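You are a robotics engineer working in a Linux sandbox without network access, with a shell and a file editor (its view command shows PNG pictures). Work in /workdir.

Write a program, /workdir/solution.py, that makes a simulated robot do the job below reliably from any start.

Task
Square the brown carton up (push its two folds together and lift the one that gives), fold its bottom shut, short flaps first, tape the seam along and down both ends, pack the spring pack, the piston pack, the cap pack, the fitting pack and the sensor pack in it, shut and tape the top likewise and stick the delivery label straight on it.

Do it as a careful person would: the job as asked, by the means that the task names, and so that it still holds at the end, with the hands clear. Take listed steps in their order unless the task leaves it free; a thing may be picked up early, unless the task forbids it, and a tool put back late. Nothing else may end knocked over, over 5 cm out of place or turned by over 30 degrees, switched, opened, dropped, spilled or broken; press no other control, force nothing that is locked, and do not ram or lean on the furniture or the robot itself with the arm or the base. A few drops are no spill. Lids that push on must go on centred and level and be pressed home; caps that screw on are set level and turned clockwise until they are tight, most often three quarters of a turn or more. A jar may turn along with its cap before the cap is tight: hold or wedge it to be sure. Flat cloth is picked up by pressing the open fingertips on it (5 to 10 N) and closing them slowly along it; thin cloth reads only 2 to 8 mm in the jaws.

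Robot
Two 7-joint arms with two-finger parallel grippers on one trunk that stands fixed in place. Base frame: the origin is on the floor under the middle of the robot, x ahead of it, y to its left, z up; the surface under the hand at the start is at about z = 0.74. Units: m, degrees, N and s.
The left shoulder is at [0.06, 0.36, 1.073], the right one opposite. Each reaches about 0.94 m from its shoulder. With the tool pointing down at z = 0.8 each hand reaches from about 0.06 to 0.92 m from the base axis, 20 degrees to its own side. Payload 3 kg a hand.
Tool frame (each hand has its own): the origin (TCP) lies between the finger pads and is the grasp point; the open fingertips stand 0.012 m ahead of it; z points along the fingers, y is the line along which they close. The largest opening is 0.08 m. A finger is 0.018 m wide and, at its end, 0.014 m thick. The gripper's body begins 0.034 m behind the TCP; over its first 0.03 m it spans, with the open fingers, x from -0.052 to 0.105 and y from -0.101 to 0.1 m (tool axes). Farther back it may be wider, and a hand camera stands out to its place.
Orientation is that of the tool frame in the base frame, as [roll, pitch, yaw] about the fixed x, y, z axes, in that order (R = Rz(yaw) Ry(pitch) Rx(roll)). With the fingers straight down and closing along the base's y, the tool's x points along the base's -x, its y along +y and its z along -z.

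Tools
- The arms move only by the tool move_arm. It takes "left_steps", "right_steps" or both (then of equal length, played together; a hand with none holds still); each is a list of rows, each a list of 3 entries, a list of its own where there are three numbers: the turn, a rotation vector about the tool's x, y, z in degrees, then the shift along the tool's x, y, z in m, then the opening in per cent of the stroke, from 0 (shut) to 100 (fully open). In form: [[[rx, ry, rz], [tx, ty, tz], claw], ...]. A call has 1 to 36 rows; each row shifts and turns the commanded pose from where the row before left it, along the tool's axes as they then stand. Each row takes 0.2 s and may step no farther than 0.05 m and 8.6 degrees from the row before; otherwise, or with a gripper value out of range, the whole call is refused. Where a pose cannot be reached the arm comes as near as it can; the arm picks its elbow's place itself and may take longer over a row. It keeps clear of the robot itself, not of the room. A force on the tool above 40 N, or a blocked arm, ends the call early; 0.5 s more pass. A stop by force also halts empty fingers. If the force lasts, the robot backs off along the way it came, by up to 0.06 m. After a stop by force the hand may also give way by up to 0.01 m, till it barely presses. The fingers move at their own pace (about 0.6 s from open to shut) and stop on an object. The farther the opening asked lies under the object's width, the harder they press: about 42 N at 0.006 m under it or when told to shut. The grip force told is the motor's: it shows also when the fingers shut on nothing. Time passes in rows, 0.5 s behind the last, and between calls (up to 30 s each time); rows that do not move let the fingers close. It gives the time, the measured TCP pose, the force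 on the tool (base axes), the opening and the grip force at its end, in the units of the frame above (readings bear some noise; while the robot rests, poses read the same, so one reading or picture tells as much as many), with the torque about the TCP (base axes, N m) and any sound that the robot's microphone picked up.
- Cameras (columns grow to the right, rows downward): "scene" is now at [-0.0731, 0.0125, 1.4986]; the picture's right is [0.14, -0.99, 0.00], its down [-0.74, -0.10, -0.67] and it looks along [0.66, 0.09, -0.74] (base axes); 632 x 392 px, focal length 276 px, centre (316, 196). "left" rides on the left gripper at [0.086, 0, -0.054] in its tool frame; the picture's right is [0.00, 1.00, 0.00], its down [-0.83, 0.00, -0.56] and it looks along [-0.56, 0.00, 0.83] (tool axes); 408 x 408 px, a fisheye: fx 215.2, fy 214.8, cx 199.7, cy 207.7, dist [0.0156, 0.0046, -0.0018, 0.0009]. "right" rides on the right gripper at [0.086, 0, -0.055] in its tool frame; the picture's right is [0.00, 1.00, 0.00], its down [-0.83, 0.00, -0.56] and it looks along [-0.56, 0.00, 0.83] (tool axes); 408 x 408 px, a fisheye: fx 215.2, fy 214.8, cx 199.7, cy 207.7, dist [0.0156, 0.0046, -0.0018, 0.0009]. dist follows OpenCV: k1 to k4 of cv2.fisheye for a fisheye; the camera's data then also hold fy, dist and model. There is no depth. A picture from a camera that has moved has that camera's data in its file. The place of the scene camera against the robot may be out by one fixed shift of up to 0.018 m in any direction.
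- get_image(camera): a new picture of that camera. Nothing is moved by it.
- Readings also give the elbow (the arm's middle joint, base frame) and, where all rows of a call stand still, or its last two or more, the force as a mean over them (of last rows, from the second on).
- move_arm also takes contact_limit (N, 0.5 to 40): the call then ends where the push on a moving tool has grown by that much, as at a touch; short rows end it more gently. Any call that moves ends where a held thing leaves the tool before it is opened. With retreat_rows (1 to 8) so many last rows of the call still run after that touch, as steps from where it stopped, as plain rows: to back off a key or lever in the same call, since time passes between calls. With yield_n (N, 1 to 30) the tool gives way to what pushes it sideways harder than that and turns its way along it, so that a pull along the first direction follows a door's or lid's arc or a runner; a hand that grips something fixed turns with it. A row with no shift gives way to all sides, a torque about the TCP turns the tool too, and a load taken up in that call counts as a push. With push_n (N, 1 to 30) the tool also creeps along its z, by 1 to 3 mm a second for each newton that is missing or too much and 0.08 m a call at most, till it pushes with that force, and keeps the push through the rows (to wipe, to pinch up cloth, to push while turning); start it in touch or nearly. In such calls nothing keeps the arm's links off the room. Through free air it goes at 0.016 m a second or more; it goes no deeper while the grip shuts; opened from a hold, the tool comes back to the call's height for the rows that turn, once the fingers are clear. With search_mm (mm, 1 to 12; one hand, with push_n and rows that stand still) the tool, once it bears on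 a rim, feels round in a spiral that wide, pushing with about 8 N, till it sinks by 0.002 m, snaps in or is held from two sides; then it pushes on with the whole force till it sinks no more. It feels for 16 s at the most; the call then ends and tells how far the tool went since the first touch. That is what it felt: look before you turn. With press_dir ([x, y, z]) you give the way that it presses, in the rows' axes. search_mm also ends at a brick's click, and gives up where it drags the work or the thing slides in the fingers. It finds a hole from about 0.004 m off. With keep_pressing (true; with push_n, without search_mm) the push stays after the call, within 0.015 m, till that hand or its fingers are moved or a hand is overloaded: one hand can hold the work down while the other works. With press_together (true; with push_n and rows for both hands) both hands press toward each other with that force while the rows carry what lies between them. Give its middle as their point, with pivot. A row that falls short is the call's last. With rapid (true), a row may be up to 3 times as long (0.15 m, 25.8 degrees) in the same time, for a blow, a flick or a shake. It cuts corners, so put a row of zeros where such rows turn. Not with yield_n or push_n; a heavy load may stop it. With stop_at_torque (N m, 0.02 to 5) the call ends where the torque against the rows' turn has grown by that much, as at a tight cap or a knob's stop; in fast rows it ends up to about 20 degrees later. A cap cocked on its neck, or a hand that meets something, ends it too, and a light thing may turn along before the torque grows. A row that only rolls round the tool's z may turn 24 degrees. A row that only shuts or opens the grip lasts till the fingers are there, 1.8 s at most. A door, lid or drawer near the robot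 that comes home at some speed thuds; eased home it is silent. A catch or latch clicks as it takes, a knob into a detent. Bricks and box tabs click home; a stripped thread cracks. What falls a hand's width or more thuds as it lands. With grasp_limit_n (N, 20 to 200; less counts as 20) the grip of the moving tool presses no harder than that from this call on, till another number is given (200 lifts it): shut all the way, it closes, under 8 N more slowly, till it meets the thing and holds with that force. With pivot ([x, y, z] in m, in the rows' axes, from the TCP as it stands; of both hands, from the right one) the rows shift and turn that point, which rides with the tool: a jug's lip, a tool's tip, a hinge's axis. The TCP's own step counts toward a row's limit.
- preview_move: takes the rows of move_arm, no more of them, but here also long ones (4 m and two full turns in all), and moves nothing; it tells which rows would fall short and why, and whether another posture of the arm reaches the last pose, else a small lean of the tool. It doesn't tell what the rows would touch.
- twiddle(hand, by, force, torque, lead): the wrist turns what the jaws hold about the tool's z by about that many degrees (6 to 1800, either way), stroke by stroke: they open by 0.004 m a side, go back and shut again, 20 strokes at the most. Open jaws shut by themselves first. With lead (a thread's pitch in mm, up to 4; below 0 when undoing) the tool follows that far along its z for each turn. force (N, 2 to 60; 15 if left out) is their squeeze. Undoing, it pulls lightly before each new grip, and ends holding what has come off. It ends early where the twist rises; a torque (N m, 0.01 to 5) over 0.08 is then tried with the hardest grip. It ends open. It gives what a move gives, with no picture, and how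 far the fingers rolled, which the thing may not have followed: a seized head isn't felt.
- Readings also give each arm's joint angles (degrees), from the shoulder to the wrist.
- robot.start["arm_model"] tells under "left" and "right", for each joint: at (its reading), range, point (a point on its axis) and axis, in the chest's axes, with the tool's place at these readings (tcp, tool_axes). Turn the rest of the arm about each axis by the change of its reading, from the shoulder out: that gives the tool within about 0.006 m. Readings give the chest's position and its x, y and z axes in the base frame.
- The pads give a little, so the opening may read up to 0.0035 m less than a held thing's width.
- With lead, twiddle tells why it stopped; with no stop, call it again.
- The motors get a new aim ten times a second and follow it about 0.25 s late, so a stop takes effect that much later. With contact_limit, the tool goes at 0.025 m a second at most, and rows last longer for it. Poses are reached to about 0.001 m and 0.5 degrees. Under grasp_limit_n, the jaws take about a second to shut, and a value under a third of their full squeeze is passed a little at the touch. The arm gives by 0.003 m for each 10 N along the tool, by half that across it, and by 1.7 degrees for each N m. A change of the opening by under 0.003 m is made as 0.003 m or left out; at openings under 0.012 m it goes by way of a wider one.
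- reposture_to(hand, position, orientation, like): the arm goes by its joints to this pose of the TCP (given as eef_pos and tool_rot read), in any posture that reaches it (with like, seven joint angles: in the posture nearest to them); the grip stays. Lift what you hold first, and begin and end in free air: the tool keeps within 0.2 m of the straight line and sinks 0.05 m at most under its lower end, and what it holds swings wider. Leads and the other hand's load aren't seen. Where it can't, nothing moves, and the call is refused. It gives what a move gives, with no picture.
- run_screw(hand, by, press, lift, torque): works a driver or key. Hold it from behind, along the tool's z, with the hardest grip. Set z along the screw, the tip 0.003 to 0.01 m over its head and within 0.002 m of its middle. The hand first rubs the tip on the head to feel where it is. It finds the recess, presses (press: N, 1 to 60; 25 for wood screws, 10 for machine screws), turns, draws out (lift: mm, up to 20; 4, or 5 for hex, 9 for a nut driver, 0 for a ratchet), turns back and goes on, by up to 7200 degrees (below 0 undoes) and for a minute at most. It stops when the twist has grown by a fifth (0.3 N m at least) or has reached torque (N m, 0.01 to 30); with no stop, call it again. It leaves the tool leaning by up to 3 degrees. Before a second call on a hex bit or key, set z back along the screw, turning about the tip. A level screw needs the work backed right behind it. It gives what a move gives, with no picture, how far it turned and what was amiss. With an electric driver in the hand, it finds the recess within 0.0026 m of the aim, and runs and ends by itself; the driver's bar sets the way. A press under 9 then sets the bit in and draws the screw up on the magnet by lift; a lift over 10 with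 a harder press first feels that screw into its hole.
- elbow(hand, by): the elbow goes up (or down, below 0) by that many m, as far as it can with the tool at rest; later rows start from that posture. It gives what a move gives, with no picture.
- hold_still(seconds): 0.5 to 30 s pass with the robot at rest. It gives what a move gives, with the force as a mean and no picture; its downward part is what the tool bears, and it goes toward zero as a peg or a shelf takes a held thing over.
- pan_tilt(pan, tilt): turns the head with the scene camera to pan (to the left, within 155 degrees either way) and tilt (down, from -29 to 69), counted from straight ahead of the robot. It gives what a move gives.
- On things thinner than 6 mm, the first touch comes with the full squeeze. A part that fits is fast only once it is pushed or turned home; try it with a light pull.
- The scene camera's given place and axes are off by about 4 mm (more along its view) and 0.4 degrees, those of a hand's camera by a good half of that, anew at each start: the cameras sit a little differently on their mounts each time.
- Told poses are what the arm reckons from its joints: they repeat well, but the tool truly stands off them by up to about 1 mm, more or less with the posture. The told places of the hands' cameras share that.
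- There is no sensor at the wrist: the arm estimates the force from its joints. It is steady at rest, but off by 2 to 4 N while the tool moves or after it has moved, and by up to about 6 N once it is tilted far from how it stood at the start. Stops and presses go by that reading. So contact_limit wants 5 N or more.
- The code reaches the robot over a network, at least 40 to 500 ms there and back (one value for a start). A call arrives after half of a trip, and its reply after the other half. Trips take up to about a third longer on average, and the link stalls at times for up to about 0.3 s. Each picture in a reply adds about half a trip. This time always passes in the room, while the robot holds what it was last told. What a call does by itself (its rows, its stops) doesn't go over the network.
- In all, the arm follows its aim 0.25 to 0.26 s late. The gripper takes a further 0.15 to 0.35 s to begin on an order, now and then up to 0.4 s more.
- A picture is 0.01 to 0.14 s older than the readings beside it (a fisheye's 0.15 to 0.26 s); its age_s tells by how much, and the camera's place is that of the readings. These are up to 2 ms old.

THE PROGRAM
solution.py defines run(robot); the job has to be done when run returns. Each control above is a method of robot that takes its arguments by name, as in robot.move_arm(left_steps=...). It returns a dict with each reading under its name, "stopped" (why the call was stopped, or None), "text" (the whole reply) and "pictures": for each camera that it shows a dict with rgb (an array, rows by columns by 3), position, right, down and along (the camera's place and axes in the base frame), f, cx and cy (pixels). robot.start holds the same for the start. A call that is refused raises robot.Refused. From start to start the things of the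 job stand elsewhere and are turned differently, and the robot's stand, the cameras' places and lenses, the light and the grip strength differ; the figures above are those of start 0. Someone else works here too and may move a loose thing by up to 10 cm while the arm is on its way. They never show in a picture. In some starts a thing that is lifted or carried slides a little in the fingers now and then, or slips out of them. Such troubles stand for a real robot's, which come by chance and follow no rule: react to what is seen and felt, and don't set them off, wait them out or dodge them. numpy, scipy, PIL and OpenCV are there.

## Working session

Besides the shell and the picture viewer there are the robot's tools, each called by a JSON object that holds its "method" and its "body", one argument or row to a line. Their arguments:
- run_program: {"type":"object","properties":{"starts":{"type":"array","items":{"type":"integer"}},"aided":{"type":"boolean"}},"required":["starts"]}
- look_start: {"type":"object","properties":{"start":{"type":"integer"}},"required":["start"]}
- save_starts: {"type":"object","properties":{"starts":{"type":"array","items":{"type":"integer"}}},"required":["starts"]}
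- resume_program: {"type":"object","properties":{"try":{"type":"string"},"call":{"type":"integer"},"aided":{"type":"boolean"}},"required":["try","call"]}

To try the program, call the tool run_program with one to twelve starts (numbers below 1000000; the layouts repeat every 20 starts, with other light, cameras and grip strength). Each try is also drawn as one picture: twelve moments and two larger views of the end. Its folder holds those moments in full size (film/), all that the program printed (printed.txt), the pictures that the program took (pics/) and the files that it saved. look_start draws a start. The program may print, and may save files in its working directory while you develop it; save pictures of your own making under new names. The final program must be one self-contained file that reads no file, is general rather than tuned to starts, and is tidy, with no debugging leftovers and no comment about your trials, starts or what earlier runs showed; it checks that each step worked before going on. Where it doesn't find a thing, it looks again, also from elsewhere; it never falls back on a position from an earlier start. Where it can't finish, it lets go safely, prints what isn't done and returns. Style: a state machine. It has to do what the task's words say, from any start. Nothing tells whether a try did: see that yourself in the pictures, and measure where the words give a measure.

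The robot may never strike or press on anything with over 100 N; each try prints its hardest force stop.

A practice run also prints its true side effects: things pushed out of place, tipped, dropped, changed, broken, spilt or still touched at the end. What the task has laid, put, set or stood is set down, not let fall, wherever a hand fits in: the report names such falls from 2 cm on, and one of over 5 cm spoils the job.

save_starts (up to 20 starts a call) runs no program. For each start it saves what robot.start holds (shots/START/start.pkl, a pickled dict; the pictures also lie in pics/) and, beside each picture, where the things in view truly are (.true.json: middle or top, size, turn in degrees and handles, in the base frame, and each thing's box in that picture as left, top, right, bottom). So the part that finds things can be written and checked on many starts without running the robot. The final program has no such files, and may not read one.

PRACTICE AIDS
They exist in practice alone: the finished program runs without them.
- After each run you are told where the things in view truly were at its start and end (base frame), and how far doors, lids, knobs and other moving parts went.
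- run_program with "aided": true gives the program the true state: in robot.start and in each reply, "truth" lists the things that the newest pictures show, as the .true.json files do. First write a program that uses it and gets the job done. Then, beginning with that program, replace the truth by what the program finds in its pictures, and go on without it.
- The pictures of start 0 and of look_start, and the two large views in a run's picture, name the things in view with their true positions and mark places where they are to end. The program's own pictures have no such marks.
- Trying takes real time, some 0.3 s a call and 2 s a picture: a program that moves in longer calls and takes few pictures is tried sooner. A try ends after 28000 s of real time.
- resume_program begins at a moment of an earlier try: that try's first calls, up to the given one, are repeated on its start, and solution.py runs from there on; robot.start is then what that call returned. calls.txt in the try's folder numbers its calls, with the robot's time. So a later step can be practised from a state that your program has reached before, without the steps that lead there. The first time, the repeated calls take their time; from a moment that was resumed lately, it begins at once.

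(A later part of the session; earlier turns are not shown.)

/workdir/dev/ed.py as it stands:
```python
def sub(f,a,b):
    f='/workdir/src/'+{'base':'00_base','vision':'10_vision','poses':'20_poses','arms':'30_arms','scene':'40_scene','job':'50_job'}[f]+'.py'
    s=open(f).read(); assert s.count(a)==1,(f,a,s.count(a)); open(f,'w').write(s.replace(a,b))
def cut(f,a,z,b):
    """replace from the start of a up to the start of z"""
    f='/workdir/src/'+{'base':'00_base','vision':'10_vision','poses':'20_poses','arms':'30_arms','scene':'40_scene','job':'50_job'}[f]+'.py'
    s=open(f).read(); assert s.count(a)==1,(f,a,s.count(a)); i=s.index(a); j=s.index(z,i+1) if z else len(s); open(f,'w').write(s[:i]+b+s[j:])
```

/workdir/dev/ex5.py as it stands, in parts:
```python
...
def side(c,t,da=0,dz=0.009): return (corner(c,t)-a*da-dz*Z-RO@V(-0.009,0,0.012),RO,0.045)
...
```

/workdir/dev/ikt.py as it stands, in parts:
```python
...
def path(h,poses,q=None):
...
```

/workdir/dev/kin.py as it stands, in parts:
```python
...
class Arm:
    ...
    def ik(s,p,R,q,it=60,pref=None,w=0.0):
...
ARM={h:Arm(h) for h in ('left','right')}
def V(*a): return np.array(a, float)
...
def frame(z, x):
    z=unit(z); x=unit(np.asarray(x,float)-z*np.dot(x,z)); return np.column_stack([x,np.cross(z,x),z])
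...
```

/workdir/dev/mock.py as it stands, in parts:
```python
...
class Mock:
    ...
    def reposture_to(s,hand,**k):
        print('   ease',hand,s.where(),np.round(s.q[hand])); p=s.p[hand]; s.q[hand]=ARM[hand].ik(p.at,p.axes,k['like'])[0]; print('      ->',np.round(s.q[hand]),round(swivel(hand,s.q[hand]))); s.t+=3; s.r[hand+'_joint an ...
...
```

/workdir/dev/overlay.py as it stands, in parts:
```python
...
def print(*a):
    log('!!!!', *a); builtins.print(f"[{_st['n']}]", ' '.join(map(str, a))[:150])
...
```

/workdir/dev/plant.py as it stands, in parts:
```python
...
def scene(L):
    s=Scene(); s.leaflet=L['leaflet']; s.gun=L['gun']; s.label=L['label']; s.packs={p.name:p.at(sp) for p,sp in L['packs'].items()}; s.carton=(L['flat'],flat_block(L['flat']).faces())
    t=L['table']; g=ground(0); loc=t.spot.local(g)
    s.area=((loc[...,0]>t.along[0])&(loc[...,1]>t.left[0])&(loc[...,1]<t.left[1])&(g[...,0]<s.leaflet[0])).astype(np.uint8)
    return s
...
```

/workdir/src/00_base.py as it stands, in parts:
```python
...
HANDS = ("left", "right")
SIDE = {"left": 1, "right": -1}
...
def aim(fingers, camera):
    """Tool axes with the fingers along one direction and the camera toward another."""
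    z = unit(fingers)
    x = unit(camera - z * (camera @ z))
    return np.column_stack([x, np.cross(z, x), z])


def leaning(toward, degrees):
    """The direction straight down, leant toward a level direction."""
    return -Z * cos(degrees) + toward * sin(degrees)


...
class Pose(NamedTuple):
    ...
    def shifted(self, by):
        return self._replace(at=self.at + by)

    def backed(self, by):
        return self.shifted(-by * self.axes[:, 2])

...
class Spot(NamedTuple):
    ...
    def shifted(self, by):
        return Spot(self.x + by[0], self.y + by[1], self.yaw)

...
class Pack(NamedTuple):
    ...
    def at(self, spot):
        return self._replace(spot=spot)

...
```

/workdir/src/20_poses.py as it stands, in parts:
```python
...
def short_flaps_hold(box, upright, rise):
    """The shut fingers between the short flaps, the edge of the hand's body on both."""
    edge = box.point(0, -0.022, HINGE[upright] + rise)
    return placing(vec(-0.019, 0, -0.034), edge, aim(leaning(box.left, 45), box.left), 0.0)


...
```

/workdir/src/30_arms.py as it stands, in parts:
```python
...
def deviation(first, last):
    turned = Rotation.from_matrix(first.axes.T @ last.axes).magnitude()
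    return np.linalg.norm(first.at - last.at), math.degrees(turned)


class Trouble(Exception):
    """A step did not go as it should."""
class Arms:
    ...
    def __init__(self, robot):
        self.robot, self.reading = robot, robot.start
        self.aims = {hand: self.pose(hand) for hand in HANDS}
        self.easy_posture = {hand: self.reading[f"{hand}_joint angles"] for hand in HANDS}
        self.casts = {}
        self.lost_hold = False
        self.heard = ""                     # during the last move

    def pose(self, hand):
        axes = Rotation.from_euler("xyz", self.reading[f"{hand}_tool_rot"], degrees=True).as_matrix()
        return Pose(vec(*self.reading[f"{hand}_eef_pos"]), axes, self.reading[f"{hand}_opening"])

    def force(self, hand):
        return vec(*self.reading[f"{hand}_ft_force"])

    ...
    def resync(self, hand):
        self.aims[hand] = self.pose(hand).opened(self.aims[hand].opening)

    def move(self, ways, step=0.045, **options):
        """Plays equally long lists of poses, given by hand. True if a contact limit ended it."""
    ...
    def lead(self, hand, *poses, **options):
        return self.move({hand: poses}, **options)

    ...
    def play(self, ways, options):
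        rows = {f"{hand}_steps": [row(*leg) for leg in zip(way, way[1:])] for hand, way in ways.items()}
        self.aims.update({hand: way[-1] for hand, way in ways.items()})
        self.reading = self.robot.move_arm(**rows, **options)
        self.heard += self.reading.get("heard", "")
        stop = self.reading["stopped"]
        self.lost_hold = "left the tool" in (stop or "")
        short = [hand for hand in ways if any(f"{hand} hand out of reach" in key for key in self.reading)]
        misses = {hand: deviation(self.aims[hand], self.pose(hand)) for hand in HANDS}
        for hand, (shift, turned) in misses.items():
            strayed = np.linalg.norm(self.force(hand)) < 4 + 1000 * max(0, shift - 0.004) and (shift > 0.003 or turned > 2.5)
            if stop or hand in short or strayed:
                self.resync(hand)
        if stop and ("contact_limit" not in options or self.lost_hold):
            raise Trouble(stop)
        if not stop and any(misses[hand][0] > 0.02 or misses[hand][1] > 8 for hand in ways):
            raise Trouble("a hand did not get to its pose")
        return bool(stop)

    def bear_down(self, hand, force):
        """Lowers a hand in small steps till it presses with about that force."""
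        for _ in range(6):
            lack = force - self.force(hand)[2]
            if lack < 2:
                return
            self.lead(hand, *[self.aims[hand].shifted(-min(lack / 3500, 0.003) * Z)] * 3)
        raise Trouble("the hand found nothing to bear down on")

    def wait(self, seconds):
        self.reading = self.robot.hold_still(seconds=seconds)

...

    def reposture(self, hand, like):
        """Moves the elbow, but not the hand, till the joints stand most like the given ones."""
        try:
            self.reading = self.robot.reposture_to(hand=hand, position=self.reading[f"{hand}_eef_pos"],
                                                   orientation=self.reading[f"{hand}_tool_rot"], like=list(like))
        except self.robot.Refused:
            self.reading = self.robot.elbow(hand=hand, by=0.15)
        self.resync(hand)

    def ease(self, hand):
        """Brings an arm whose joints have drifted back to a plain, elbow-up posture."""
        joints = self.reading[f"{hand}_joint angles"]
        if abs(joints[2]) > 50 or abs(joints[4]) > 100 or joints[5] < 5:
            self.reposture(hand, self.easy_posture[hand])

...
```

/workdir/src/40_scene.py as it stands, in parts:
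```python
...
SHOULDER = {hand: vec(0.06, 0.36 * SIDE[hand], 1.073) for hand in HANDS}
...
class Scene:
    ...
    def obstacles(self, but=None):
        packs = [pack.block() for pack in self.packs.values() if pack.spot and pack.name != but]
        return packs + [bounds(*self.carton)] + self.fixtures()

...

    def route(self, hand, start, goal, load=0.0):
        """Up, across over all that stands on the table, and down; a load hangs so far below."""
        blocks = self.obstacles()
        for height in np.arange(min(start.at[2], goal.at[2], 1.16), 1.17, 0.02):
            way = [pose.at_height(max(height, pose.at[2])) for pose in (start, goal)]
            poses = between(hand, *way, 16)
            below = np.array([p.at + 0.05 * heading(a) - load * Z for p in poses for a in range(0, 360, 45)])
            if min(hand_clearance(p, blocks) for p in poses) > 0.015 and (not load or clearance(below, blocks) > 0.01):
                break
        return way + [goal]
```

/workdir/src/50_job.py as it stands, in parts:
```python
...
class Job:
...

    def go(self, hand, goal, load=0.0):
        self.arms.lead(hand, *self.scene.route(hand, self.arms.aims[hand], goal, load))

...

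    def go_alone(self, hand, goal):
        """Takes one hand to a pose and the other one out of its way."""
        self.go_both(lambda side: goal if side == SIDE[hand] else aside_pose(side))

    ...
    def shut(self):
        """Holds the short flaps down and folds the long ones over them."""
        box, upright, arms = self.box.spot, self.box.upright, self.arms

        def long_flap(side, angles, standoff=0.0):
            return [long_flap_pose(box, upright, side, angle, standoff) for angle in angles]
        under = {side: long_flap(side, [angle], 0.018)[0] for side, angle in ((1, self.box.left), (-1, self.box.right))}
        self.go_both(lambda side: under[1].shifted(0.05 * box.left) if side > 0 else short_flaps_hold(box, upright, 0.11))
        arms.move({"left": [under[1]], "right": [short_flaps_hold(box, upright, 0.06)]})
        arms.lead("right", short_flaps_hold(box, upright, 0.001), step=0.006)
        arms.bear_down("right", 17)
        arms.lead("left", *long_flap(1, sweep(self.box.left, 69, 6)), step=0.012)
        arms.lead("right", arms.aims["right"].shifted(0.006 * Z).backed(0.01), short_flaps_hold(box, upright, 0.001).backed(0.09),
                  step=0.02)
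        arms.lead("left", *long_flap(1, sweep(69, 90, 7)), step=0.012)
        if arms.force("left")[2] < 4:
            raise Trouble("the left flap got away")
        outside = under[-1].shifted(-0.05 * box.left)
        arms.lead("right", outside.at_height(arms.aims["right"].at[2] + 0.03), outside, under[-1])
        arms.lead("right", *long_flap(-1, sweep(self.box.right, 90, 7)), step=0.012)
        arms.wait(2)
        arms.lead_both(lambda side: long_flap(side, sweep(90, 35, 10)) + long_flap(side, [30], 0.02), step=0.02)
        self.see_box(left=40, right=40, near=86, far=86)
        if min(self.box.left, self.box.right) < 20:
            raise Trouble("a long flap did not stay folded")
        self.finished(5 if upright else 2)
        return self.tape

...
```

```bash
cd /workdir && cat > /tmp/b.py <<'E'
import sys; sys.path.insert(0,'/workdir/dev')
from kin import *
A=ARM['left']; D=frame(-Z,-X)
print(np.round(A.pt,3))
def bend(p):
    w=p+V(0,0,.207)-V(.06,.36,1.073); d=np.linalg.norm(w)
    return math.degrees(math.atan2(math.hypot(w[0],w[1]),-w[2]))-math.degrees(math.acos(min(1,(d*d+.48**2-.33**2)/(2*d*.48))))
for z in (.78,.9,1.0,1.1):
    row=[]
    for x in (.38,.45,.55,.65,.75,.82):
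        p=V(x,.3,z); q=A.q0
        for _ in range(3): q,e=A.ik(p,D,q*V(1,0,0,1,0,1,1))
        row.append('%3.0f/%3.0f(%3.0f)'%(q[5],bend(p),q[2]))
    print(z,*row)
E
python3 /tmp/b.py
```

```text
[[ 0.06   0.36   1.073]
 [ 0.06   0.36   1.073]
 [-0.005  0.366  1.382]
 [ 0.074  0.35   1.399]
 [ 0.437  0.281  1.266]
 [ 0.437  0.281  1.266]
 [ 0.523  0.266  1.159]]
0.78   2/ 32(  0)   9/ 35(  0)  18/ 41(  0)  29/ 48(  0)  41/ 58(  0)  53/ 68(  0)
0.9  30/ 53(  1)  30/ 52(  0)  34/ 54(  0)  42/ 60(  0)  52/ 68(  0)  62/ 76(  0)
1.0  52/ 69(  1)  49/ 66(  0)  49/ 66(  0)  54/ 70(  0)  63/ 77(  0)  74/ 86(  0)
1.1  70/ 83(  1)  66/ 80(  0)  64/ 79(  0)  68/ 81(  0)  76/ 88(  0)  90/ 99(  0)
```

```bash
cd /workdir && python3 - <<'E'
import sys; sys.path.insert(0,'dev')
from ed import *
cut('arms','''    def bear_down(self, hand, force):''','''    def wait(self''','''    def bear_down(self, hand, depth, give=0.0055):
        """Lowers a hand by that depth, or till what it bears on makes the arm give by so much."""
        for _ in range(6):
            lag = self.pose(hand).at[2] - self.aims[hand].at[2]
            step = min(depth, give - lag, 0.004)
            if step < 0.001:
                break
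            self.lead(hand, *[self.aims[hand].shifted(-step * Z)] * 3)
            depth -= step
        if lag < 0.0015:
            raise Trouble("the hand found nothing to bear down on")

''')
cut('arms','''        short = [hand for hand in ways''','''        if stop and ("contact_limit"''','''        self.short = [hand for hand in ways if any(f"{hand} hand out of reach" in key for key in self.reading)]
        misses = {hand: deviation(self.aims[hand], self.pose(hand)) for hand in HANDS}
        for hand, (shift, turned) in misses.items():
            if stop or hand in self.short or shift > 0.007 + 0.0004 * np.linalg.norm(self.force(hand)) or turned > 5:
                self.resync(hand)
''')
sub('arms','''        self.lost_hold = False
''','''        self.lost_hold, self.short = False, []  # a load fell; the hands whose joints held them back
''')
cut('arms','''    def reposture(self, hand, like):''','''    def ease(self''','''    def reposture(self, hand, like, height=0.0):
        """Moves the joints till they stand most like the given ones; the hand only rises, if under the height."""
        x, y, z = self.reading[f"{hand}_eef_pos"]
        try:
            self.reading = self.robot.reposture_to(hand=hand, position=[x, y, max(z, height)],
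                                                   orientation=self.reading[f"{hand}_tool_rot"], like=list(like))
        except self.robot.Refused:
            self.reading = self.robot.elbow(hand=hand, by=0.15)
        self.resync(hand)

''')
cut('job','''    def go(self, hand, goal, load=0.0):''','''    def go_alone(''','''    def travel(self, goals, load=0.0):
        """Takes hands to their goals; an arm whose joints wind up on the way is unwound and goes on."""
        arms = self.arms
        for tries_left in (2, 1, 0):
            try:
                return arms.move({hand: self.scene.route(hand, arms.aims[hand], goal, load) for hand, goal in goals.items()})
            except Trouble:
                if not tries_left or not arms.short or arms.lost_hold:
                    raise
                for hand in arms.short:
                    arms.reposture(hand, arms.easy_posture[hand], 1.08)

    def go(self, hand, goal, load=0.0):
        self.travel({hand: goal}, load)

    def go_both(self, goal):
        """Takes both hands to the poses that a function gives for each side."""
        self.travel({hand: goal(SIDE[hand]) for hand in HANDS})

''')
cut('scene','''    def route(self''','''            way = [pose.at_height''','''    def route(self, hand, start, goal, load=0.0):
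        """Up, across over all that stands on the table, and down; a load hangs so far below.

        Low down near its shoulder a hand is in line with its forearm, so it rises to turn there.
        """
        blocks = self.obstacles()
        near = min(np.linalg.norm((pose.at - SHOULDER[hand])[:2]) for pose in (start, goal)) < 0.46
        lowest = 0.98 if near and deviation(start, goal)[1] > 30 else min(start.at[2], goal.at[2], 1.16)
        for height in np.arange(lowest, 1.17, 0.02):
''')
sub('poses','edge, aim(leaning(box.left, 45), box.left), 0.0)','edge, aim(leaning(box.left, 48), box.left), 0.0)')
sub('job','''arms.bear_down("right", 17)''','''arms.bear_down("right", 0.011)''')
sub('job','''        arms.lead("right", arms.aims["right"].shifted(0.006 * Z).backed(0.01), short_flaps_hold(box, upright, 0.001).backed(0.09),
                  step=0.02)''','''        arms.lead("right", short_flaps_hold(box, upright, 0.006).backed(0.01), short_flaps_hold(box, upright, 0.002).backed(0.09),
                  step=0.02)''')
E
./build trouble=3
```

```text
['align', 'clear', 'crack', 'crease', 'inspect', 'label', 'pack', 'shut', 'splay', 'square', 'stand', 'survey', 'tape', 'turn_over']
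```

{"method": "run_program", "body": {
  "starts": [21,27,31,24],
  "aided": true
}}

```text
start 21: the program ran to its end; ended at 1030 s after 506 calls; force stops 0; side effects: none; picture: runs/069_start21/film.png
truly, at the start (base frame, m): brown carton middle [0.725, -0.19, 0.742], turned -90.0 degrees; spring pack middle [0.617, 0.024, 0.756], turned -76.0 degrees; brown carton inside top [0.68, -0.19, 0.823], turned -90.0 degrees; piston pack middle [0.62, 0.175, 0.755], turned 30.0 degrees; cap pack middle [0.726, 0.119, 0.761], turned 89.0 degrees; fitting pack middle [0.705, 0.005, 0.755], turned -95.0 degrees; sensor pack middle [0.84, -0.021, 0.758], turned -89.0 degrees; delivery label middle [0.815, 0.115, 0.815], turned -90.0 degrees; label feeder middle [0.841, 0.115, 0.777], turned -90.0 degrees; brown carton back bottom flap middle [0.634, -0.35, 0.751], turned to 0.0 degrees (shut 90.0, open 0.0); brown carton right bottom flap middle [0.637, -0.39, 0.745], turned to -0.0 degrees (shut 90.0, open 0.0); brown carton back wall middle [0.725, -0.35, 0.751], turned to 178.0 degrees (shut 90.0, open 0.0); brown carton front bottom flap middle [0.634, -0.19, 0.742], turned to 0.0 degrees (shut 90.0, open 0.0); brown carton left bottom flap middle [0.638, -0.15, 0.748], turned to 0.0 degrees (shut 90.0, open 0.0); brown carton left wall middle [0.725, -0.15, 0.748], turned to 2.0 degrees (shut 90.0, open 0.0); brown carton back top flap middle [0.816, -0.35, 0.751], turned to 0.0 degrees (shut 90.0, open 0.0)
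truly, at the end (base frame, m): brown carton middle [0.637, -0.205, 0.792], turned 180.0 degrees; delivery label middle [0.637, -0.156, 0.846], turned -90.0 degrees; label feeder middle [0.841, 0.115, 0.777], turned -90.0 degrees; brown carton left top flap middle [0.718, -0.123, 0.84], turned to 89.7 degrees (shut 90.0, open 0.0); brown carton back top flap middle [0.637, -0.082, 0.844], turned to 89.3 degrees (shut 90.0, open 0.0); brown carton back wall middle [0.637, -0.041, 0.793], turned to 90.2 degrees (shut 90.0, open 0.0); brown carton left wall middle [0.759, -0.123, 0.793], turned to 89.8 degrees (shut 90.0, open 0.0); brown carton front top flap middle [0.637, -0.164, 0.844], turned to 89.3 degrees (shut 90.0, open 0.0); brown carton right top flap middle [0.556, -0.123, 0.84], turned to 89.7 degrees (shut 90.0, open 0.0); brown carton right wall middle [0.515, -0.122, 0.793], turned to 89.8 degrees (shut 90.0, open 0.0); red tape gun middle [0.746, -0.575, 0.769], turned 5.0 degrees
truly, parts that move: brown carton back bottom flap turns from 90 (shut) to 0 (open) degrees: 0 at the start, -89.8 to 90 on the way, 89.8 at the end; brown carton right bottom flap turns from 90 (shut) to 0 (open) degrees: -0 at the start, -0 to 90.7 on the way, 89.7 at the end; brown carton back wall turns from 90 (shut) to 0 (open) degrees: 178 at the start, 46.8 to 178 on the way, 90.2 at the end; brown carton front bottom flap turns from 90 (shut) to 0 (open) degrees: 0 at the start, -90 to 89.8 on the way, 89.8 at the end; brown carton left bottom flap turns from 90 (shut) to 0 (open) degrees: 0 at the start, 0 to 90.2 on the way, 89.7 at the end; brown carton left wall turns from 90 (shut) to 0 (open) degrees: 2 at the start, 2 to 133.2 on the way, 89.8 at the end; brown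 carton back top flap turns from 90 (shut) to 0 (open) degrees: 0 at the start, -87.5 to 90 on the way, 89.3 at the end; brown carton front top flap turns from 90 (shut) to 0 (open) degrees: 0 at the start, -88.8 to 89.9 on the way, 89.3 at the end
[435] Trouble in state label: a hand did not get to its pose
[446] Trouble in state label: a hand did not get to its pose
[482] Trouble in state label: a hand did not get to its pose
[483] Trouble in letting go: stopped in row 1 (left hand): the arm was blocked (arm near the other arm); the commanded pose is now the measured one
[490] Trouble in letting go: a hand did not get to its pose
[506] HALT the label was not found
[506] halted
[506] real 2121 s

start 27: the program ran to its end; ended at 1104 s after 458 calls; force stops 0; side effects: none; picture: runs/069_start27/film.png
truly, at the start (base frame, m): brown carton middle [0.519, -0.173, 0.742], turned -81.0 degrees; spring pack middle [0.492, 0.226, 0.756], turned 97.0 degrees; brown carton inside top [0.475, -0.18, 0.823], turned -81.0 degrees; piston pack middle [0.405, 0.262, 0.755], turned 132.0 degrees; cap pack middle [0.534, 0.122, 0.761], turned -80.0 degrees; fitting pack middle [0.506, 0.011, 0.755], turned 79.0 degrees; sensor pack middle [0.62, 0.006, 0.758], turned -10.0 degrees; delivery label middle [0.655, 0.17, 0.815], turned -121.0 degrees; brown carton back wall middle [0.544, -0.331, 0.751], turned to 178.0 degrees (shut 90.0, open 0.0); brown carton back top flap middle [0.634, -0.317, 0.751], turned to 0.0 degrees (shut 90.0, open 0.0); brown carton front top flap middle [0.609, -0.159, 0.742], turned to 0.0 degrees (shut 90.0, open 0.0); brown carton back bottom flap middle [0.454, -0.346, 0.751], turned to 0.0 degrees (shut 90.0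, open 0.0); brown carton left wall middle [0.512, -0.134, 0.748], turned to 2.0 degrees (shut 90.0, open 0.0); brown carton left top flap middle [0.599, -0.12, 0.748], turned to 0.0 degrees (shut 90.0, open 0.0); brown carton front bottom flap middle [0.428, -0.188, 0.742], turned to 0.0 degrees (shut 90.0, open 0.0); label feeder middle [0.677, 0.156, 0.777], turned -121.0 degrees
truly, at the end (base frame, m): brown carton middle [0.552, -0.281, 0.792], turned -180.0 degrees; delivery label middle [0.554, -0.233, 0.846], turned -90.0 degrees; red tape gun middle [0.547, -0.53, 0.769], turned 4.0 degrees; brown carton front top flap middle [0.552, -0.241, 0.843], turned to 90.1 degrees (shut 90.0, open 0.0); label feeder middle [0.677, 0.156, 0.777], turned -121.0 degrees; brown carton right top flap middle [0.47, -0.2, 0.839], turned to 89.8 degrees (shut 90.0, open 0.0); brown carton back top flap middle [0.551, -0.158, 0.843], turned to 90.0 degrees (shut 90.0, open 0.0); brown carton right wall middle [0.43, -0.2, 0.792], turned to 89.7 degrees (shut 90.0, open 0.0)
truly, parts that move: brown carton back wall turns from 90 (shut) to 0 (open) degrees: 178 at the start, 46.6 to 178 on the way, 90.3 at the end; brown carton back top flap turns from 90 (shut) to 0 (open) degrees: 0 at the start, -88.8 to 90.3 on the way, 90 at the end; brown carton front top flap turns from 90 (shut) to 0 (open) degrees: 0 at the start, -87.5 to 90.3 on the way, 90.1 at the end; brown carton back bottom flap turns from 90 (shut) to 0 (open) degrees: 0 at the start, -90.3 to 90.3 on the way, 90 at the end; brown carton left wall turns from 90 (shut) to 0 (open) degrees: 2 at the start, 2 to 133.4 on the way, 89.7 at the end; brown carton left top flap turns from 90 (shut) to 0 (open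) degrees: 0 at the start, -2.2 to 90.3 on the way, 89.8 at the end; brown carton front bottom flap turns from 90 (shut) to 0 (open) degrees: 0 at the start, -90.2 to 90.3 on the way, 90 at the end; brown carton left bottom flap turns from 90 (shut) to 0 (open) degrees: 0 at the start, 0 to 91.1 on the way, 89.7 at the end
[15] Trouble in state clear: the jaws did not close on what they were to hold
[458] The job is done.
[458] real 2152 s

start 31: the program ran to its end; ended at 548 s after 245 calls; force stops 0; side effects: none; picture: runs/069_start31/film.png
truly, at the start (base frame, m): brown carton middle [0.645, -0.216, 0.742], turned -78.0 degrees; spring pack middle [0.521, -0.013, 0.756], turned 171.0 degrees; brown carton inside top [0.601, -0.226, 0.823], turned -78.0 degrees; piston pack middle [0.497, 0.163, 0.755], turned 98.0 degrees; cap pack middle [0.623, 0.024, 0.761], turned -65.0 degrees; fitting pack middle [0.819, -0.119, 0.755], turned -100.0 degrees; sensor pack middle [0.644, 0.116, 0.758], turned 93.0 degrees; delivery label middle [0.772, 0.035, 0.815], turned -90.0 degrees; brown carton back bottom flap middle [0.589, -0.392, 0.751], turned to 0.0 degrees (shut 90.0, open 0.0); label feeder middle [0.798, 0.035, 0.777], turned -90.0 degrees; brown carton front bottom flap middle [0.555, -0.235, 0.742], turned to 0.0 degrees (shut 90.0, open 0.0); brown carton back wall middle [0.678, -0.373, 0.751], turned to 178.0 degrees (shut 90.0, open 0.0); brown carton left bottom flap middle [0.551, -0.195, 0.748], turned to 0.0 degrees (shut 90.0, open 0.0); brown carton left wall middle [0.636, -0.177, 0.748], turned to 2.0 degrees (shut 90.0, open 0.0); brown carton back top flap middle [0.767, -0.354, 0.751], turned to 0.0 degrees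 (shut 90.0, open 0.0); brown carton front top flap middle [0.734, -0.197, 0.742], turned to 0.0 degrees (shut 90.0, open 0.0)
truly, at the end (base frame, m): brown carton middle [0.627, -0.277, 0.871], turned 20.0 degrees; spring pack middle [0.521, 0.069, 0.756], turned 171.0 degrees; piston pack middle [0.497, 0.163, 0.755], turned 98.0 degrees; cap pack middle [0.581, 0.207, 0.761], turned -65.0 degrees; fitting pack middle [0.739, 0.19, 0.755], turned -101.0 degrees; sensor pack middle [0.644, 0.116, 0.758], turned 93.0 degrees; delivery label middle [0.772, 0.035, 0.815], turned -90.0 degrees; brown carton back bottom flap middle [0.584, -0.149, 0.951], turned to 44.1 degrees (shut 90.0, open 0.0); brown carton left bottom flap middle [0.525, -0.228, 0.92], turned to 87.6 degrees (shut 90.0, open 0.0); brown carton front bottom flap middle [0.618, -0.252, 0.953], turned to 40.8 degrees (shut 90.0, open 0.0); brown carton back wall middle [0.574, -0.122, 0.871], turned to 91.3 degrees (shut 90.0, open 0.0); brown carton left wall middle [0.486, -0.241, 0.871], turned to 88.7 degrees (shut 90.0, open 0.0); brown carton right bottom flap middle [0.677, -0.171, 0.92], turned to 87.8 degrees (shut 90.0, open 0.0); brown carton back top flap middle [0.574, -0.122, 0.78], turned to -0.0 degrees (shut 90.0, open 0.0); brown carton left top flap middle [0.486, -0.241, 0.784], turned to 0.0 degrees (shut 90.0, open 0.0); brown carton front top flap middle [0.627, -0.277, 0.78], turned to -0.2 degrees (shut 90.0, open 0.0)
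truly, parts that move: brown carton back bottom flap turns from 90 (shut) to 0 (open) degrees: 0 at the start, -89.9 to 82.8 on the way, 44.1 at the end; brown carton front bottom flap turns from 90 (shut) to 0 (open) degrees: 0 at the start, -90.1 to 82.2 on the way, 40.8 at the end; brown carton back wall turns from 90 (shut) to 0 (open) degrees: 178 at the start, 46.7 to 178 on the way, 91.3 at the end; brown carton left bottom flap turns from 90 (shut) to 0 (open) degrees: 0 at the start, -0.4 to 92.2 on the way, 87.6 at the end; brown carton left wall turns from 90 (shut) to 0 (open) degrees: 2 at the start, 2 to 133.3 on the way, 88.7 at the end; brown carton back top flap turns from 90 (shut) to 0 (open) degrees: 0 at the start, -1.6 to 1.3 on the way, -0 at the end; brown carton front top flap turns from 90 (shut) to 0 (open) degrees: 0 at the start, -0.7 to 0.7 on the way, -0.2 at the end; brown carton left top flap turns from 90 (shut) to 0 (open) degrees: 0 at the start, 0 to 0 on the way, 0 at the end
[188] Trouble in state tape: stopped in row 5 (right hand): the held thing left the tool; the commanded pose is now the measured one
[207] Trouble in state tape: stopped in row 16 (right hand): the held thing left the tool; the commanded pose is now the measured one
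[226] Trouble in state tape: the tape gun was not found
[245] HALT the tape gun was not found
[245] halted
[245] real 1022 s

start 24: the program ran to its end; ended at 500 s after 240 calls; force stops 1, the hardest at 41 N; side effects: sp carton back top is still touched; picture: runs/069_start24/film.png
truly, at the start (base frame, m): brown carton middle [0.626, -0.078, 0.742], turned -83.0 degrees; spring pack middle [0.544, 0.136, 0.756], turned -92.0 degrees; brown carton inside top [0.581, -0.084, 0.823], turned -83.0 degrees; piston pack middle [0.558, 0.247, 0.755], turned -7.0 degrees; cap pack middle [0.678, 0.334, 0.761], turned -5.0 degrees; fitting pack middle [0.667, 0.191, 0.755], turned 125.0 degrees; sensor pack middle [0.8, 0.081, 0.758], turned -12.0 degrees; delivery label middle [0.804, 0.301, 0.815], turned -105.0 degrees; brown carton front bottom flap middle [0.535, -0.089, 0.742], turned to 0.0 degrees (shut 90.0, open 0.0); brown carton left wall middle [0.621, -0.038, 0.748], turned to 2.0 degrees (shut 90.0, open 0.0); brown carton left bottom flap middle [0.534, -0.049, 0.748], turned to 0.0 degrees (shut 90.0, open 0.0); brown carton back wall middle [0.645, -0.237, 0.751], turned to 178.0 degrees (shut 90.0, open 0.0); brown carton back bottom flap middle [0.554, -0.248, 0.751], turned to 0.0 degrees (shut 90.0, open 0.0); brown carton front top flap middle [0.716, -0.067, 0.742], turned to 0.0 degrees (shut 90.0, open 0.0); brown carton left top flap middle [0.708, -0.028, 0.748], turned to 0.0 degrees (shut 90.0, open 0.0); brown carton back top flap middle [0.736, -0.226, 0.751], turned to 0.0 degrees (shut 90.0, open 0.0)
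truly, at the end (base frame, m): brown carton middle [0.595, -0.253, 0.792], turned 178.0 degrees; spring pack middle [0.54, 0.329, 0.756], turned -92.0 degrees; brown carton inside top [0.599, -0.172, 0.748], turned 178.0 degrees; piston pack middle [0.558, 0.247, 0.755], turned -7.0 degrees; fitting pack middle [0.667, 0.191, 0.755], turned 125.0 degrees; sensor pack middle [0.8, 0.081, 0.758], turned -12.0 degrees; delivery label middle [0.804, 0.301, 0.815], turned -105.0 degrees; brown carton back top flap middle [0.596, -0.09, 0.884], turned to 0.0 degrees (shut 90.0, open 0.0); brown carton front top flap middle [0.595, -0.253, 0.884], turned to 1.4 degrees (shut 90.0, open 0.0); brown carton back wall middle [0.596, -0.09, 0.793], turned to 92.3 degrees (shut 90.0, open 0.0); brown carton left top flap middle [0.717, -0.176, 0.88], turned to 0.0 degrees (shut 90.0, open 0.0); brown carton right top flap middle [0.474, -0.167, 0.88], turned to 0.1 degrees (shut 90.0, open 0.0); brown carton left wall middle [0.717, -0.176, 0.793], turned to 87.7 degrees (shut 90.0, open 0.0); brown carton back bottom flap middle [0.594, -0.13, 0.742], turned to 89.9 degrees (shut 90.0, open 0.0); brown carton front bottom flap middle [0.597, -0.213, 0.742], turned to 89.9 degrees (shut 90.0, open 0.0); brown carton right wall middle [0.474, -0.167, 0.793], turned to 87.7 degrees (shut 90.0, open 0.0)
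truly, parts that move: brown carton front bottom flap turns from 90 (shut) to 0 (open) degrees: 0 at the start, -89.9 to 90.1 on the way, 89.9 at the end; brown carton left wall turns from 90 (shut) to 0 (open) degrees: 2 at the start, 2 to 132.4 on the way, 87.7 at the end; brown carton left bottom flap turns from 90 (shut) to 0 (open) degrees: 0 at the start, 0 to 91.7 on the way, 89.7 at the end; brown carton back wall turns from 90 (shut) to 0 (open) degrees: 178 at the start, 47.6 to 178 on the way, 92.3 at the end; brown carton back bottom flap turns from 90 (shut) to 0 (open) degrees: 0 at the start, -89.6 to 90.1 on the way, 89.9 at the end; brown carton front top flap turns from 90 (shut) to 0 (open) degrees: 0 at the start, -0.4 to 5.8 on the way, 1.4 at the end; brown carton left top flap turns from 90 (shut) to 0 (open) degrees: 0 at the start, 0 to 0 on the way, 0 at the end; brown carton back top flap turns from 90 (shut) to 0 (open) degrees: 0 at the start, -2.1 to 1.1 on the way, 0 at the end
[201] Trouble in state splay: stopped in row 3 (right hand): the force on the tool passed its limit at 41 N (the readings are from after the stop); the comm
[214] Trouble in state splay: the jaws did not close on what they were to hold
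[227] Trouble in state splay: the jaws did not close on what they were to hold
[240] HALT the jaws did not close on what they were to hold
[240] halted
[240] real 1047 s
```

```bash
cd /workdir && ./lg 069_start31 172 228 | cut -c1-220
```

```text
# /workdir/runs/069_start31
 SEE carton (578,-181)y2.6 (87.8,47.0,45.0,86.1,83.0) q0.92
==== tape (call 172, real 777 s)
173 401s go_both>travel:1831 L(573,-76,925) R(583,-286,926)
174 404s slide_box:1831 L(563,-101,926) R(638,-298,926) C=(627,-277,871)y20t90 C_back_wall=91
175 407s go_both>travel:1831 L(481,-132,1140) miss2/1 R(556,-328,1140)
 SEE carton (600,-199)y20.0 (89.3,47.5,44.3,86.1,78.3) q0.91
179 413s go>travel:1833 R(606,-643,936)
 SEE gun (642,-630)y4.6
182 418s reposture_to swing_out>reposture:1833 R(606,-643,936)
183 420s go>travel:1833 R(607,-648,807)
184 422s take_gun:1833 R(607,-648,767)
185 424s grip>jaws:1833 R(607,-648,767) o21.8/36N
186 426s take_gun:1833 R(607,-648,788)F(-1,1,-5) o21.8/36N red_tape_gun=(644,-629,790)y5
187 427s take_gun:1833 R(608,-649,960)F(-1,3,-1) miss40/0 o0.0/25N q(-79,22,51,122,-14,30,-26) STOP row 5 (right hand): the held thing left the tool red_tape_gun=(632,-646,769)y1
!!!! Trouble in state tape: row 5 (right hand): the held thing left the tool
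189 429s release:1446 L(482,-132,1140) R(599,-649,989) o0.0/26N
190 432s go>travel:1446 L(500,261,1100)
191 434s go>travel:1446 R(500,-499,1100)
192 436s go>travel:1446 L(500,260,1100)
==== tape (call 192, real 841 s)
193 440s go_both>travel:1830 L(482,-131,1140) R(554,-325,1140)
 SEE carton (600,-198)y19.9 (89.4,47.1,44.2,86.1,81.1) q0.93
197 446s go>travel:1833 R(608,-648,937)
 SEE gun (631,-646)y0.8
200 449s reposture_to swing_out>reposture:1833 R(608,-649,937)
201 451s go>travel:1833 R(594,-663,806)
202 453s take_gun:1833 R(594,-663,767)
203 455s grip>jaws:1833 R(594,-663,767) o21.8/36N
204 457s take_gun:1833 R(594,-663,786)F(-1,2,-5) o21.8/36N red_tape_gun=(632,-646,789)y1
205 459s take_gun:1833 R(594,-662,1000)F(-1,1,-5) o21.8/36N red_tape_gun=(632,-645,1002)y1
206 463s :1834 R(665,-418,1129)F(4,-3,1) miss43/14 o0.0/28N q(-63,47,64,79,18,98,54) STOP row 16 (right hand): the held thing left the tool {'heard': 'thud'} red_tape_gun=(798,-362,772)y-111t179
!!!! Trouble in state tape: row 16 (right hand): the held thing left the tool
208 464s release:1446 L(483,-131,1140) R(665,-418,1128)F(3,-3,1) o0.0/28N
209 467s go>travel:1446 L(500,260,1100) red_tape_gun=(799,-362,767)y-100t176
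210 471s go>travel:1446 R(500,-499,1101)
211 473s go>travel:1446 L(500,260,1100)
==== tape (call 211, real 901 s)
212 476s go_both>travel:1830 L(482,-131,1139) R(554,-326,1140)
213 482s reposture_to ease>reposture:1830 R(553,-325,1141)
 SEE carton (600,-198)y20.0 (89.4,47.2,44.2,86.2,80.9) q0.92
217 489s go>travel:1833 R(595,-664,936)
 SEE gun None
220 494s go>travel:1833 R(594,-603,997)
 SEE gun None
223 501s go>travel:1833 R(594,-723,997)
 SEE gun None
!!!! Trouble in state tape: the tape gun was not found
227 509s release:1446 L(482,-131,1140) R(586,-722,1026)F(-2,2,-2)
228 512s go>travel:1446 L(499,260,1099)
```

```bash
cd /workdir && ./lg 069_start24 176 216 | cut -c1-220
```

```text
# /workdir/runs/069_start24
178 391s go>travel:1851 R(562,-327,1139)
 SEE tape (0.98,1.00,1.00)
==== turn_over (call 178, real 860 s)
179 394s go_both>travel:1869 L(563,-101,926) R(644,-294,925)
180 398s slide_box:1869 L(589,-73,926) miss3/0 R(591,-284,924) C=(589,-261,871)y0t90 
181 401s go_both>travel:1869 L(502,-75,1141) miss2/0 R(503,-284,1139)
 SEE carton (589,-182)y0.7 (87.0,92.5,96.7,90.0,91.1) q0.83
185 406s go_both>travel:1871 L(542,-55,904) R(546,-310,905)F(3,-3,2)
186 407s roll_box:1871 L(543,-73,904) R(546,-292,905)F(2,-4,2)
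187 408s roll_box:1871 L(545,-86,904)F(-4,18,-1) miss8/0 R(546,-280,905)F(4,-22,3) miss10/0 C=(592,-265,871)y1t90
188 414s roll_box:1871 L(642,-85,919)F(-2,14,-1) miss9/0 R(640,-277,920)F(4,-21,1) miss10/1 C=(608,-263,875)y-158t90 
189 416s roll_box:1871 L(639,-72,908) R(640,-288,908)F(1,-4,2) C=(609,-262,863)y90t88 
190 418s roll_box:1872 L(568,-72,908) R(568,-288,908)F(3,-4,4)
191 419s roll_box:1872 L(569,-84,908)F(-3,15,4) miss9/1 R(569,-276,911)F(4,-21,9) miss10/1 C=(610,-261,866)y88t89 
192 425s roll_box:1872 L(635,-84,841)F(-6,14,-2) miss9/1 R(636,-278,844)F(7,-20,3) miss10/1 C=(592,-263,801)y179t91 
193 427s roll_box:1872 L(634,-71,832)F(-2,-4,-1) R(634,-290,832)F(1,-3,2) C=(592,-262,792)y180t90
194 428s :1873 L(634,-54,839) R(634,-307,840)F(2,-3,2)
==== splay (call 194, real 940 s)
195 434s go_both>travel:1683 L(503,-77,1140) R(503,-284,1140)
 SEE carton (588,-181)y-0.7 (92.2,1.6,-21.4,-4.5,0.5) q0.94
199 439s go_both>travel:1693 L(620,-101,953) R(555,-303,945)
200 441s :1694 L(620,-101,904) R(557,-285,921)F(-0,-2,3) miss23/2 q(35,8,-32,135,41,44,-28) STOP row 3 (right hand): the force on the tool passed its limit at 41 N (the readings are from after the C=(594,-260,793)y179t90
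     C=(594,-258,792)y179t90
!!!! Trouble in state splay: row 3 (right hand): the force on the tool passed its limit at 41 N (the readings are from after the stop)
202 443s release>jaws:1446 R(557,-284,921) C=(593,-249,793)y178t90 C_front_T=1
203 444s release:1446 L(620,-101,933) R(557,-296,948)
204 446s go>travel:1446 L(501,259,1100)
205 449s go>travel:1446 R(500,-499,1101)
206 450s go>travel:1446 L(501,260,1100)
==== splay (call 206, real 974 s)
207 453s go_both>travel:1683 L(503,-78,1140) R(498,-282,1139) miss3/0
 SEE carton (591,-169)y-2.1 (92.2,1.5,-34.8,-6.0,0.2) q0.88
211 458s go_both>travel:1693 L(625,-88,954) R(555,-312,933)
212 459s :1694 L(625,-88,904) R(555,-283,892)
213 460s grip>jaws:1695 L(625,-88,904) o3.2/33N R(556,-283,892) o0.0/26N C=(593,-251,792)y178t90
!!!! Trouble in state splay: the jaws did not close on what they were to hold
215 462s release>jaws:1446 L(625,-88,904)
216 463s release:1446 L(625,-88,934) R(556,-300,916) o0.0/26N
```

```bash
cd /workdir && ls runs/069_start24/f19* runs/069_start31/f2[01]*; ./lg 069_start21 418 470 | cut -c1-250
```

```text
runs/069_start24/f198_carton.jpg
runs/069_start31/f207_trouble.jpg
runs/069_start31/f216_carton.jpg
runs/069_start31/f219_gun.jpg
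# /workdir/runs/069_start21
418 873s return_gun>jaws:1849 R(714,-595,767) miss3/0
419 874s return_gun:1849 R(712,-594,895) miss2/0
420 878s go_both>travel:1850 L(526,-122,1139) R(587,-321,1138)F(-1,0,-3)
421 884s reposture_to ease>reposture:1850 R(587,-321,1138) miss2/1
 SEE carton (641,-196)y16.9 (89.6,102.6,90.4,90.0,90.2) q0.98
425 888s go>travel:1851 L(500,260,1101)
426 890s go>travel:1851 R(508,-254,1018)
429 896s go>travel:1851 R(793,-160,972)
432 901s go>travel:1851 R(589,-321,1140)
 SEE tape (1.00,0.70,1.00)
==== label (call 432, real 1838 s)
433 904s go_both>travel:1977 L(610,-96,847) R(673,-297,847)
434 906s slide_box:1977 L(612,-100,847)F(-1,3,-2) miss89/17 q(29,46,14,84,-13,51,-26) R(669,-290,847) miss72/17 q(22,30,-16,113,13,38,-109) {'left hand out of reach, approached as far as the arm can': 'row 1 (row 1: the arm would meet the other arm; 
!!!! Trouble in state label: a hand did not get to its pose
436 907s release:1446 L(612,-99,876) R(670,-290,877)
437 910s go>travel:1446 L(501,261,1100)
438 913s go>travel:1446 R(500,-499,1102)
439 914s go>travel:1446 L(501,260,1100)
==== label (call 439, real 1861 s)
440 918s go_both>travel:1976 L(528,-121,1140) R(590,-320,1141) miss2/0
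 SEE carton (641,-196)y16.9 (89.6,128.3,90.2,90.0,90.4) q0.98
444 923s go_both>travel:1977 L(611,-97,847) R(671,-295,848)
445 924s slide_box:1977 L(611,-98,847) miss87/17 q(23,47,21,85,-20,52,-23) R(668,-288,847) miss69/17 q(25,31,-19,113,16,38,-111) {'left hand out of reach, approached as far as the arm can': 'row 1 (row 1: the arm would meet the other arm; short by 0.
!!!! Trouble in state label: a hand did not get to its pose
447 926s release:1446 L(611,-97,877) R(668,-288,877)
448 930s go>travel:1446 L(502,261,1099)
449 933s go>travel:1446 R(500,-499,1101)
450 934s go>travel:1446 L(502,261,1099)
==== label (call 450, real 1895 s)
451 938s go_both>travel:1976 L(530,-122,1140) R(590,-320,1141)
 SEE carton (641,-195)y17.1 (89.6,168.3,90.2,90.0,90.8) q0.98
455 942s go_both>travel:1977 L(611,-95,847) R(673,-295,846)
456 947s slide_box:1977 L(640,-14,848) R(640,-224,847) C=(640,-202,792)y-180t90 
457 950s go_both>travel:1977 L(553,-15,1140) R(552,-224,1140)
 SEE carton (639,-117)y0.4 (90.1,179.3,91.3,88.3,91.5) q0.99
461 954s go_both>travel:1980 L(786,116,962) R(499,-500,1101)
 SEE label (812,117)y0.2
464 959s go>travel:1980 L(740,116,827)
465 963s take_label:1980 L(791,116,850) delivery_label=(819,115,831)y-90t18
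466 965s take_label:1980 L(775,117,837) o0.4/6N delivery_label=(818,115,831)y-90t3
467 970s take_label:1980 L(671,115,944) o0.4/7N delivery_label=(694,113,906)y-90t59
468 972s go>travel:1985 L(638,-153,952) o0.4/6N delivery_label=(658,-155,912)y-90t63
469 977s :1986 L(605,-153,870) o0.4/6N delivery_label=(647,-155,863)y-90t5
470 979s reposture_to swing_out>reposture:1987 R(499,-499,1101)
```

View /workdir/runs/069_start24/f198_carton.jpg

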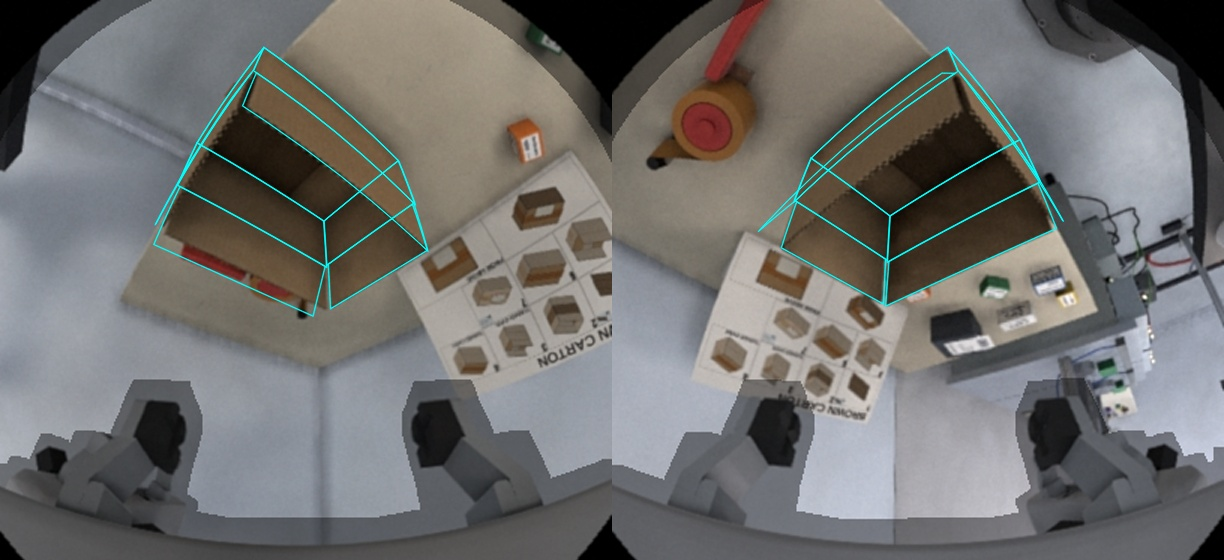

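```bash
cd /workdir && ./lg 069_start21 470 494 | cut -c1-330; ./lg 069_start27 425 460 | cut -c1-200; ./lg 069_start27 9 22 | cut -c1-200
```

```text
# /workdir/runs/069_start21
470 979s reposture_to swing_out>reposture:1987 R(499,-499,1101)
471 985s go>travel:1988 R(702,-165,913) miss17/7 q(8,72,22,27,-9,117,-154) {'right hand out of reach, approached as far as the arm can': 'row 27 (row 27: the arm is stretched; short by 0.018 m and 7.0 degrees)'} C=(639,-204,792)y-180t90
472 987s :1989 R(685,-153,861) miss2/0 delivery_label=(646,-155,862)y-90t3
473 988s :1990 L(617,-154,879) C=(637,-205,792)y180t90 delivery_label=(648,-156,863)y-90t1
474 991s :1991 L(566,-154,896) delivery_label=(637,-156,848)y-90t1
475 992s go>travel:1992 L(566,-153,951) miss444/95 q(39,30,11,100,-56,38,-0) {'left hand out of reach, approached as far as the arm can': 'row 2 (row 2: the arm would meet the other arm; short by 0.029 m and 0.0 degrees)'}
476 reposture_to travel>reposture:1992 REFUSED it found no way there; nothing moved
477 993s elbow travel>reposture:1992 L(566,-154,951) {'left hand out of reach, approached as far as the arm can': 'row 1'}
478 994s go>travel:1992 L(566,-154,951) miss444/95 q(39,30,11,100,-56,38,0) {'left hand out of reach, approached as far as the arm can': 'row 1 (row 1: the arm would meet the other arm; short by 0.029 m and 0.0 degrees)'}
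479 reposture_to travel>reposture:1992 REFUSED it found no way there; nothing moved
480 995s elbow travel>reposture:1992 L(566,-154,951) {'left hand out of reach, approached as far as the arm can': 'row 1'}
481 996s go>travel:1992 L(566,-154,951) miss444/95 q(39,30,11,100,-56,38,0) {'left hand out of reach, approached as far as the arm can': 'row 1 (row 1: the arm would meet the other arm; short by 0.029 m and 0.0 degrees)'}
!!!! Trouble in state label: a hand did not get to its pose
483 997s release:1446 L(566,-153,951) miss30/0 q(39,30,11,100,-56,38,0) R(685,-154,861) miss29/0 q(7,67,20,44,-6,107,-160) STOP row 1 (left hand): the arm was blocked (arm near the other arm); the commanded pose is now the meas {'left hand out of reach, approa
!!!! Trouble in letting go: row 1 (left hand): the arm was blocked (arm near the other arm)
484 998s go>travel:1446 L(566,-153,952) miss444/95 q(39,30,11,100,-56,38,-0) {'left hand out of reach, approached as far as the arm can': 'row 1 (row 1: the arm would meet the other arm; short by 0.028 m and 0.0 degrees)'}
485 reposture_to travel>reposture:1446 REFUSED it found no way there; nothing moved
486 998s elbow travel>reposture:1446 L(566,-153,952) {'left hand out of reach, approached as far as the arm can': 'row 1'}
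487 999s go>travel:1446 L(566,-153,952) miss444/95 q(39,30,11,100,-56,38,-0) {'left hand out of reach, approached as far as the arm can': 'row 1 (row 1: the arm would meet the other arm; short by 0.028 m and 0.0 degrees)'}
488 reposture_to travel>reposture:1446 REFUSED it found no way there; nothing moved
489 1000s elbow travel>reposture:1446 L(566,-153,952) {'left hand out of reach, approached as far as the arm can': 'row 1'}
490 1001s go>travel:1446 L(566,-153,952) miss444/95 q(39,30,11,100,-56,38,-0) {'left hand out of reach, approached as far as the arm can': 'row 1 (row 1: the arm would meet the other arm; short by 0.028 m and 0.0 degrees)'}
!!!! Trouble in letting go: a hand did not get to its pose
491 1007s go>travel:1446 R(500,-500,1100)
492 1011s go>travel:1446 L(500,260,1100)
==== label (call 492, real 2086 s)
493 1014s go_both>travel:1976 L(552,-14,1140) R(553,-221,1140)F(-1,-2,-2)
# /workdir/runs/069_start27
425 1016s go>travel:1851 R(513,-329,1141)
 SEE tape (1.00,0.97,1.00)
==== label (call 425, real 1962 s)
426 1020s go_both>travel:1977 L(494,-105,848) R(590,-291,848)
427 1023s slide_box:1977 L(549,-96,848) R(550,-303,847) C=(551,-281,792)y-180t90 spring=(453,-209,763)y-90 piston=(500,-208,762)y-89 cap=(568,-209,764)y-89 fitting=(501,-210,792)y90
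428 1026s go_both>travel:1977 L(463,-96,1140) R(464,-302,1141)
429 1028s reposture_to ease>reposture:1977 R(464,-301,1140) miss3/0
 SEE carton (549,-199)y-0.2 (89.7,148.3,93.7,90.0,90.8) q0.94
433 1034s go_both>travel:1980 L(630,183,964) R(499,-501,1100)
 SEE label (652,170)y-31.3
436 1040s go>travel:1980 L(590,207,828)F(2,-1,-4) q(-19,35,31,144,-3,-30,-116)
437 1043s take_label:1980 L(633,181,850) delivery_label=(660,167,829)y-121
438 1046s take_label:1980 L(621,188,838) o0.3/29N
439 1051s take_label:1980 L(531,242,944) o0.3/29N delivery_label=(554,230,902)y-121t59
440 1053s reposture_to ease>reposture:1981 L(531,242,944) o0.3/29N
441 1057s go>travel:1985 L(547,-235,953) o0.3/29N delivery_label=(571,-234,907)y-90t63
442 1062s :1986 L(514,-235,871) o0.3/30N delivery_label=(560,-233,860)y-90
443 1064s reposture_to swing_out>reposture:1987 R(499,-500,1100)
444 1071s go>travel:1988 R(619,-235,906)
445 1073s :1989 R(594,-235,860)F(-1,-0,4)
446 1075s :1990 L(526,-235,878)
447 1078s :1991 L(476,-234,895) delivery_label=(552,-233,846)y-90
448 1082s go>travel:1992 L(500,260,1100)
449 1084s :1994 R(589,-235,875)
450 1087s :1994 R(549,-235,874)
451 1090s :1994 R(509,-235,875) piston=(502,-209,762)y-89 fitting=(503,-210,792)y90 delivery_label=(554,-233,846)y-90
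452 1096s go>travel:1995 R(462,-339,1141)
 SEE stuck label (555,-234)y-0.1 goal (549,-235)y-0.2
455 1099s release:1446 L(500,260,1100) R(462,-339,1141)
456 1100s go>travel:1446 L(500,260,1100)
457 1103s go>travel:1446 R(500,-501,1100)
458 1104s go>travel:1446 L(500,260,1100)
!!!! The job is done.
!!!! real 2152 s
# /workdir/runs/069_start27
9 40s go_both>travel:1605 L(503,10,898) R(499,-499,1100) 
 SEE fitting pack (505,12)y78.7 0.03
12 43s restage>pick:1605 L(505,12,797) fitting=(454,42,755)y76
13 45s restage>pick:1605 L(505,12,767) fitting=(423,60,755)y76
14 48s grip>jaws:1605 L(505,12,767) o0.0/23N
!!!! Trouble in state clear: the jaws did not close on what they were to hold
16 50s release:1446 L(504,12,796)F(4,-0,-1) o0.0/23N R(500,-499,1100)
17 54s go>travel:1446 L(500,260,1100)
18 56s go>travel:1446 R(499,-499,1100)
19 57s go>travel:1446 L(500,260,1099)
==== clear (call 19, real 129 s)
20 62s go_both>travel:1605 L(505,12,896) R(500,-499,1100)
 SEE fitting pack (421,62)y76.4 0.03
==== clear (call 22, real 142 s)
```

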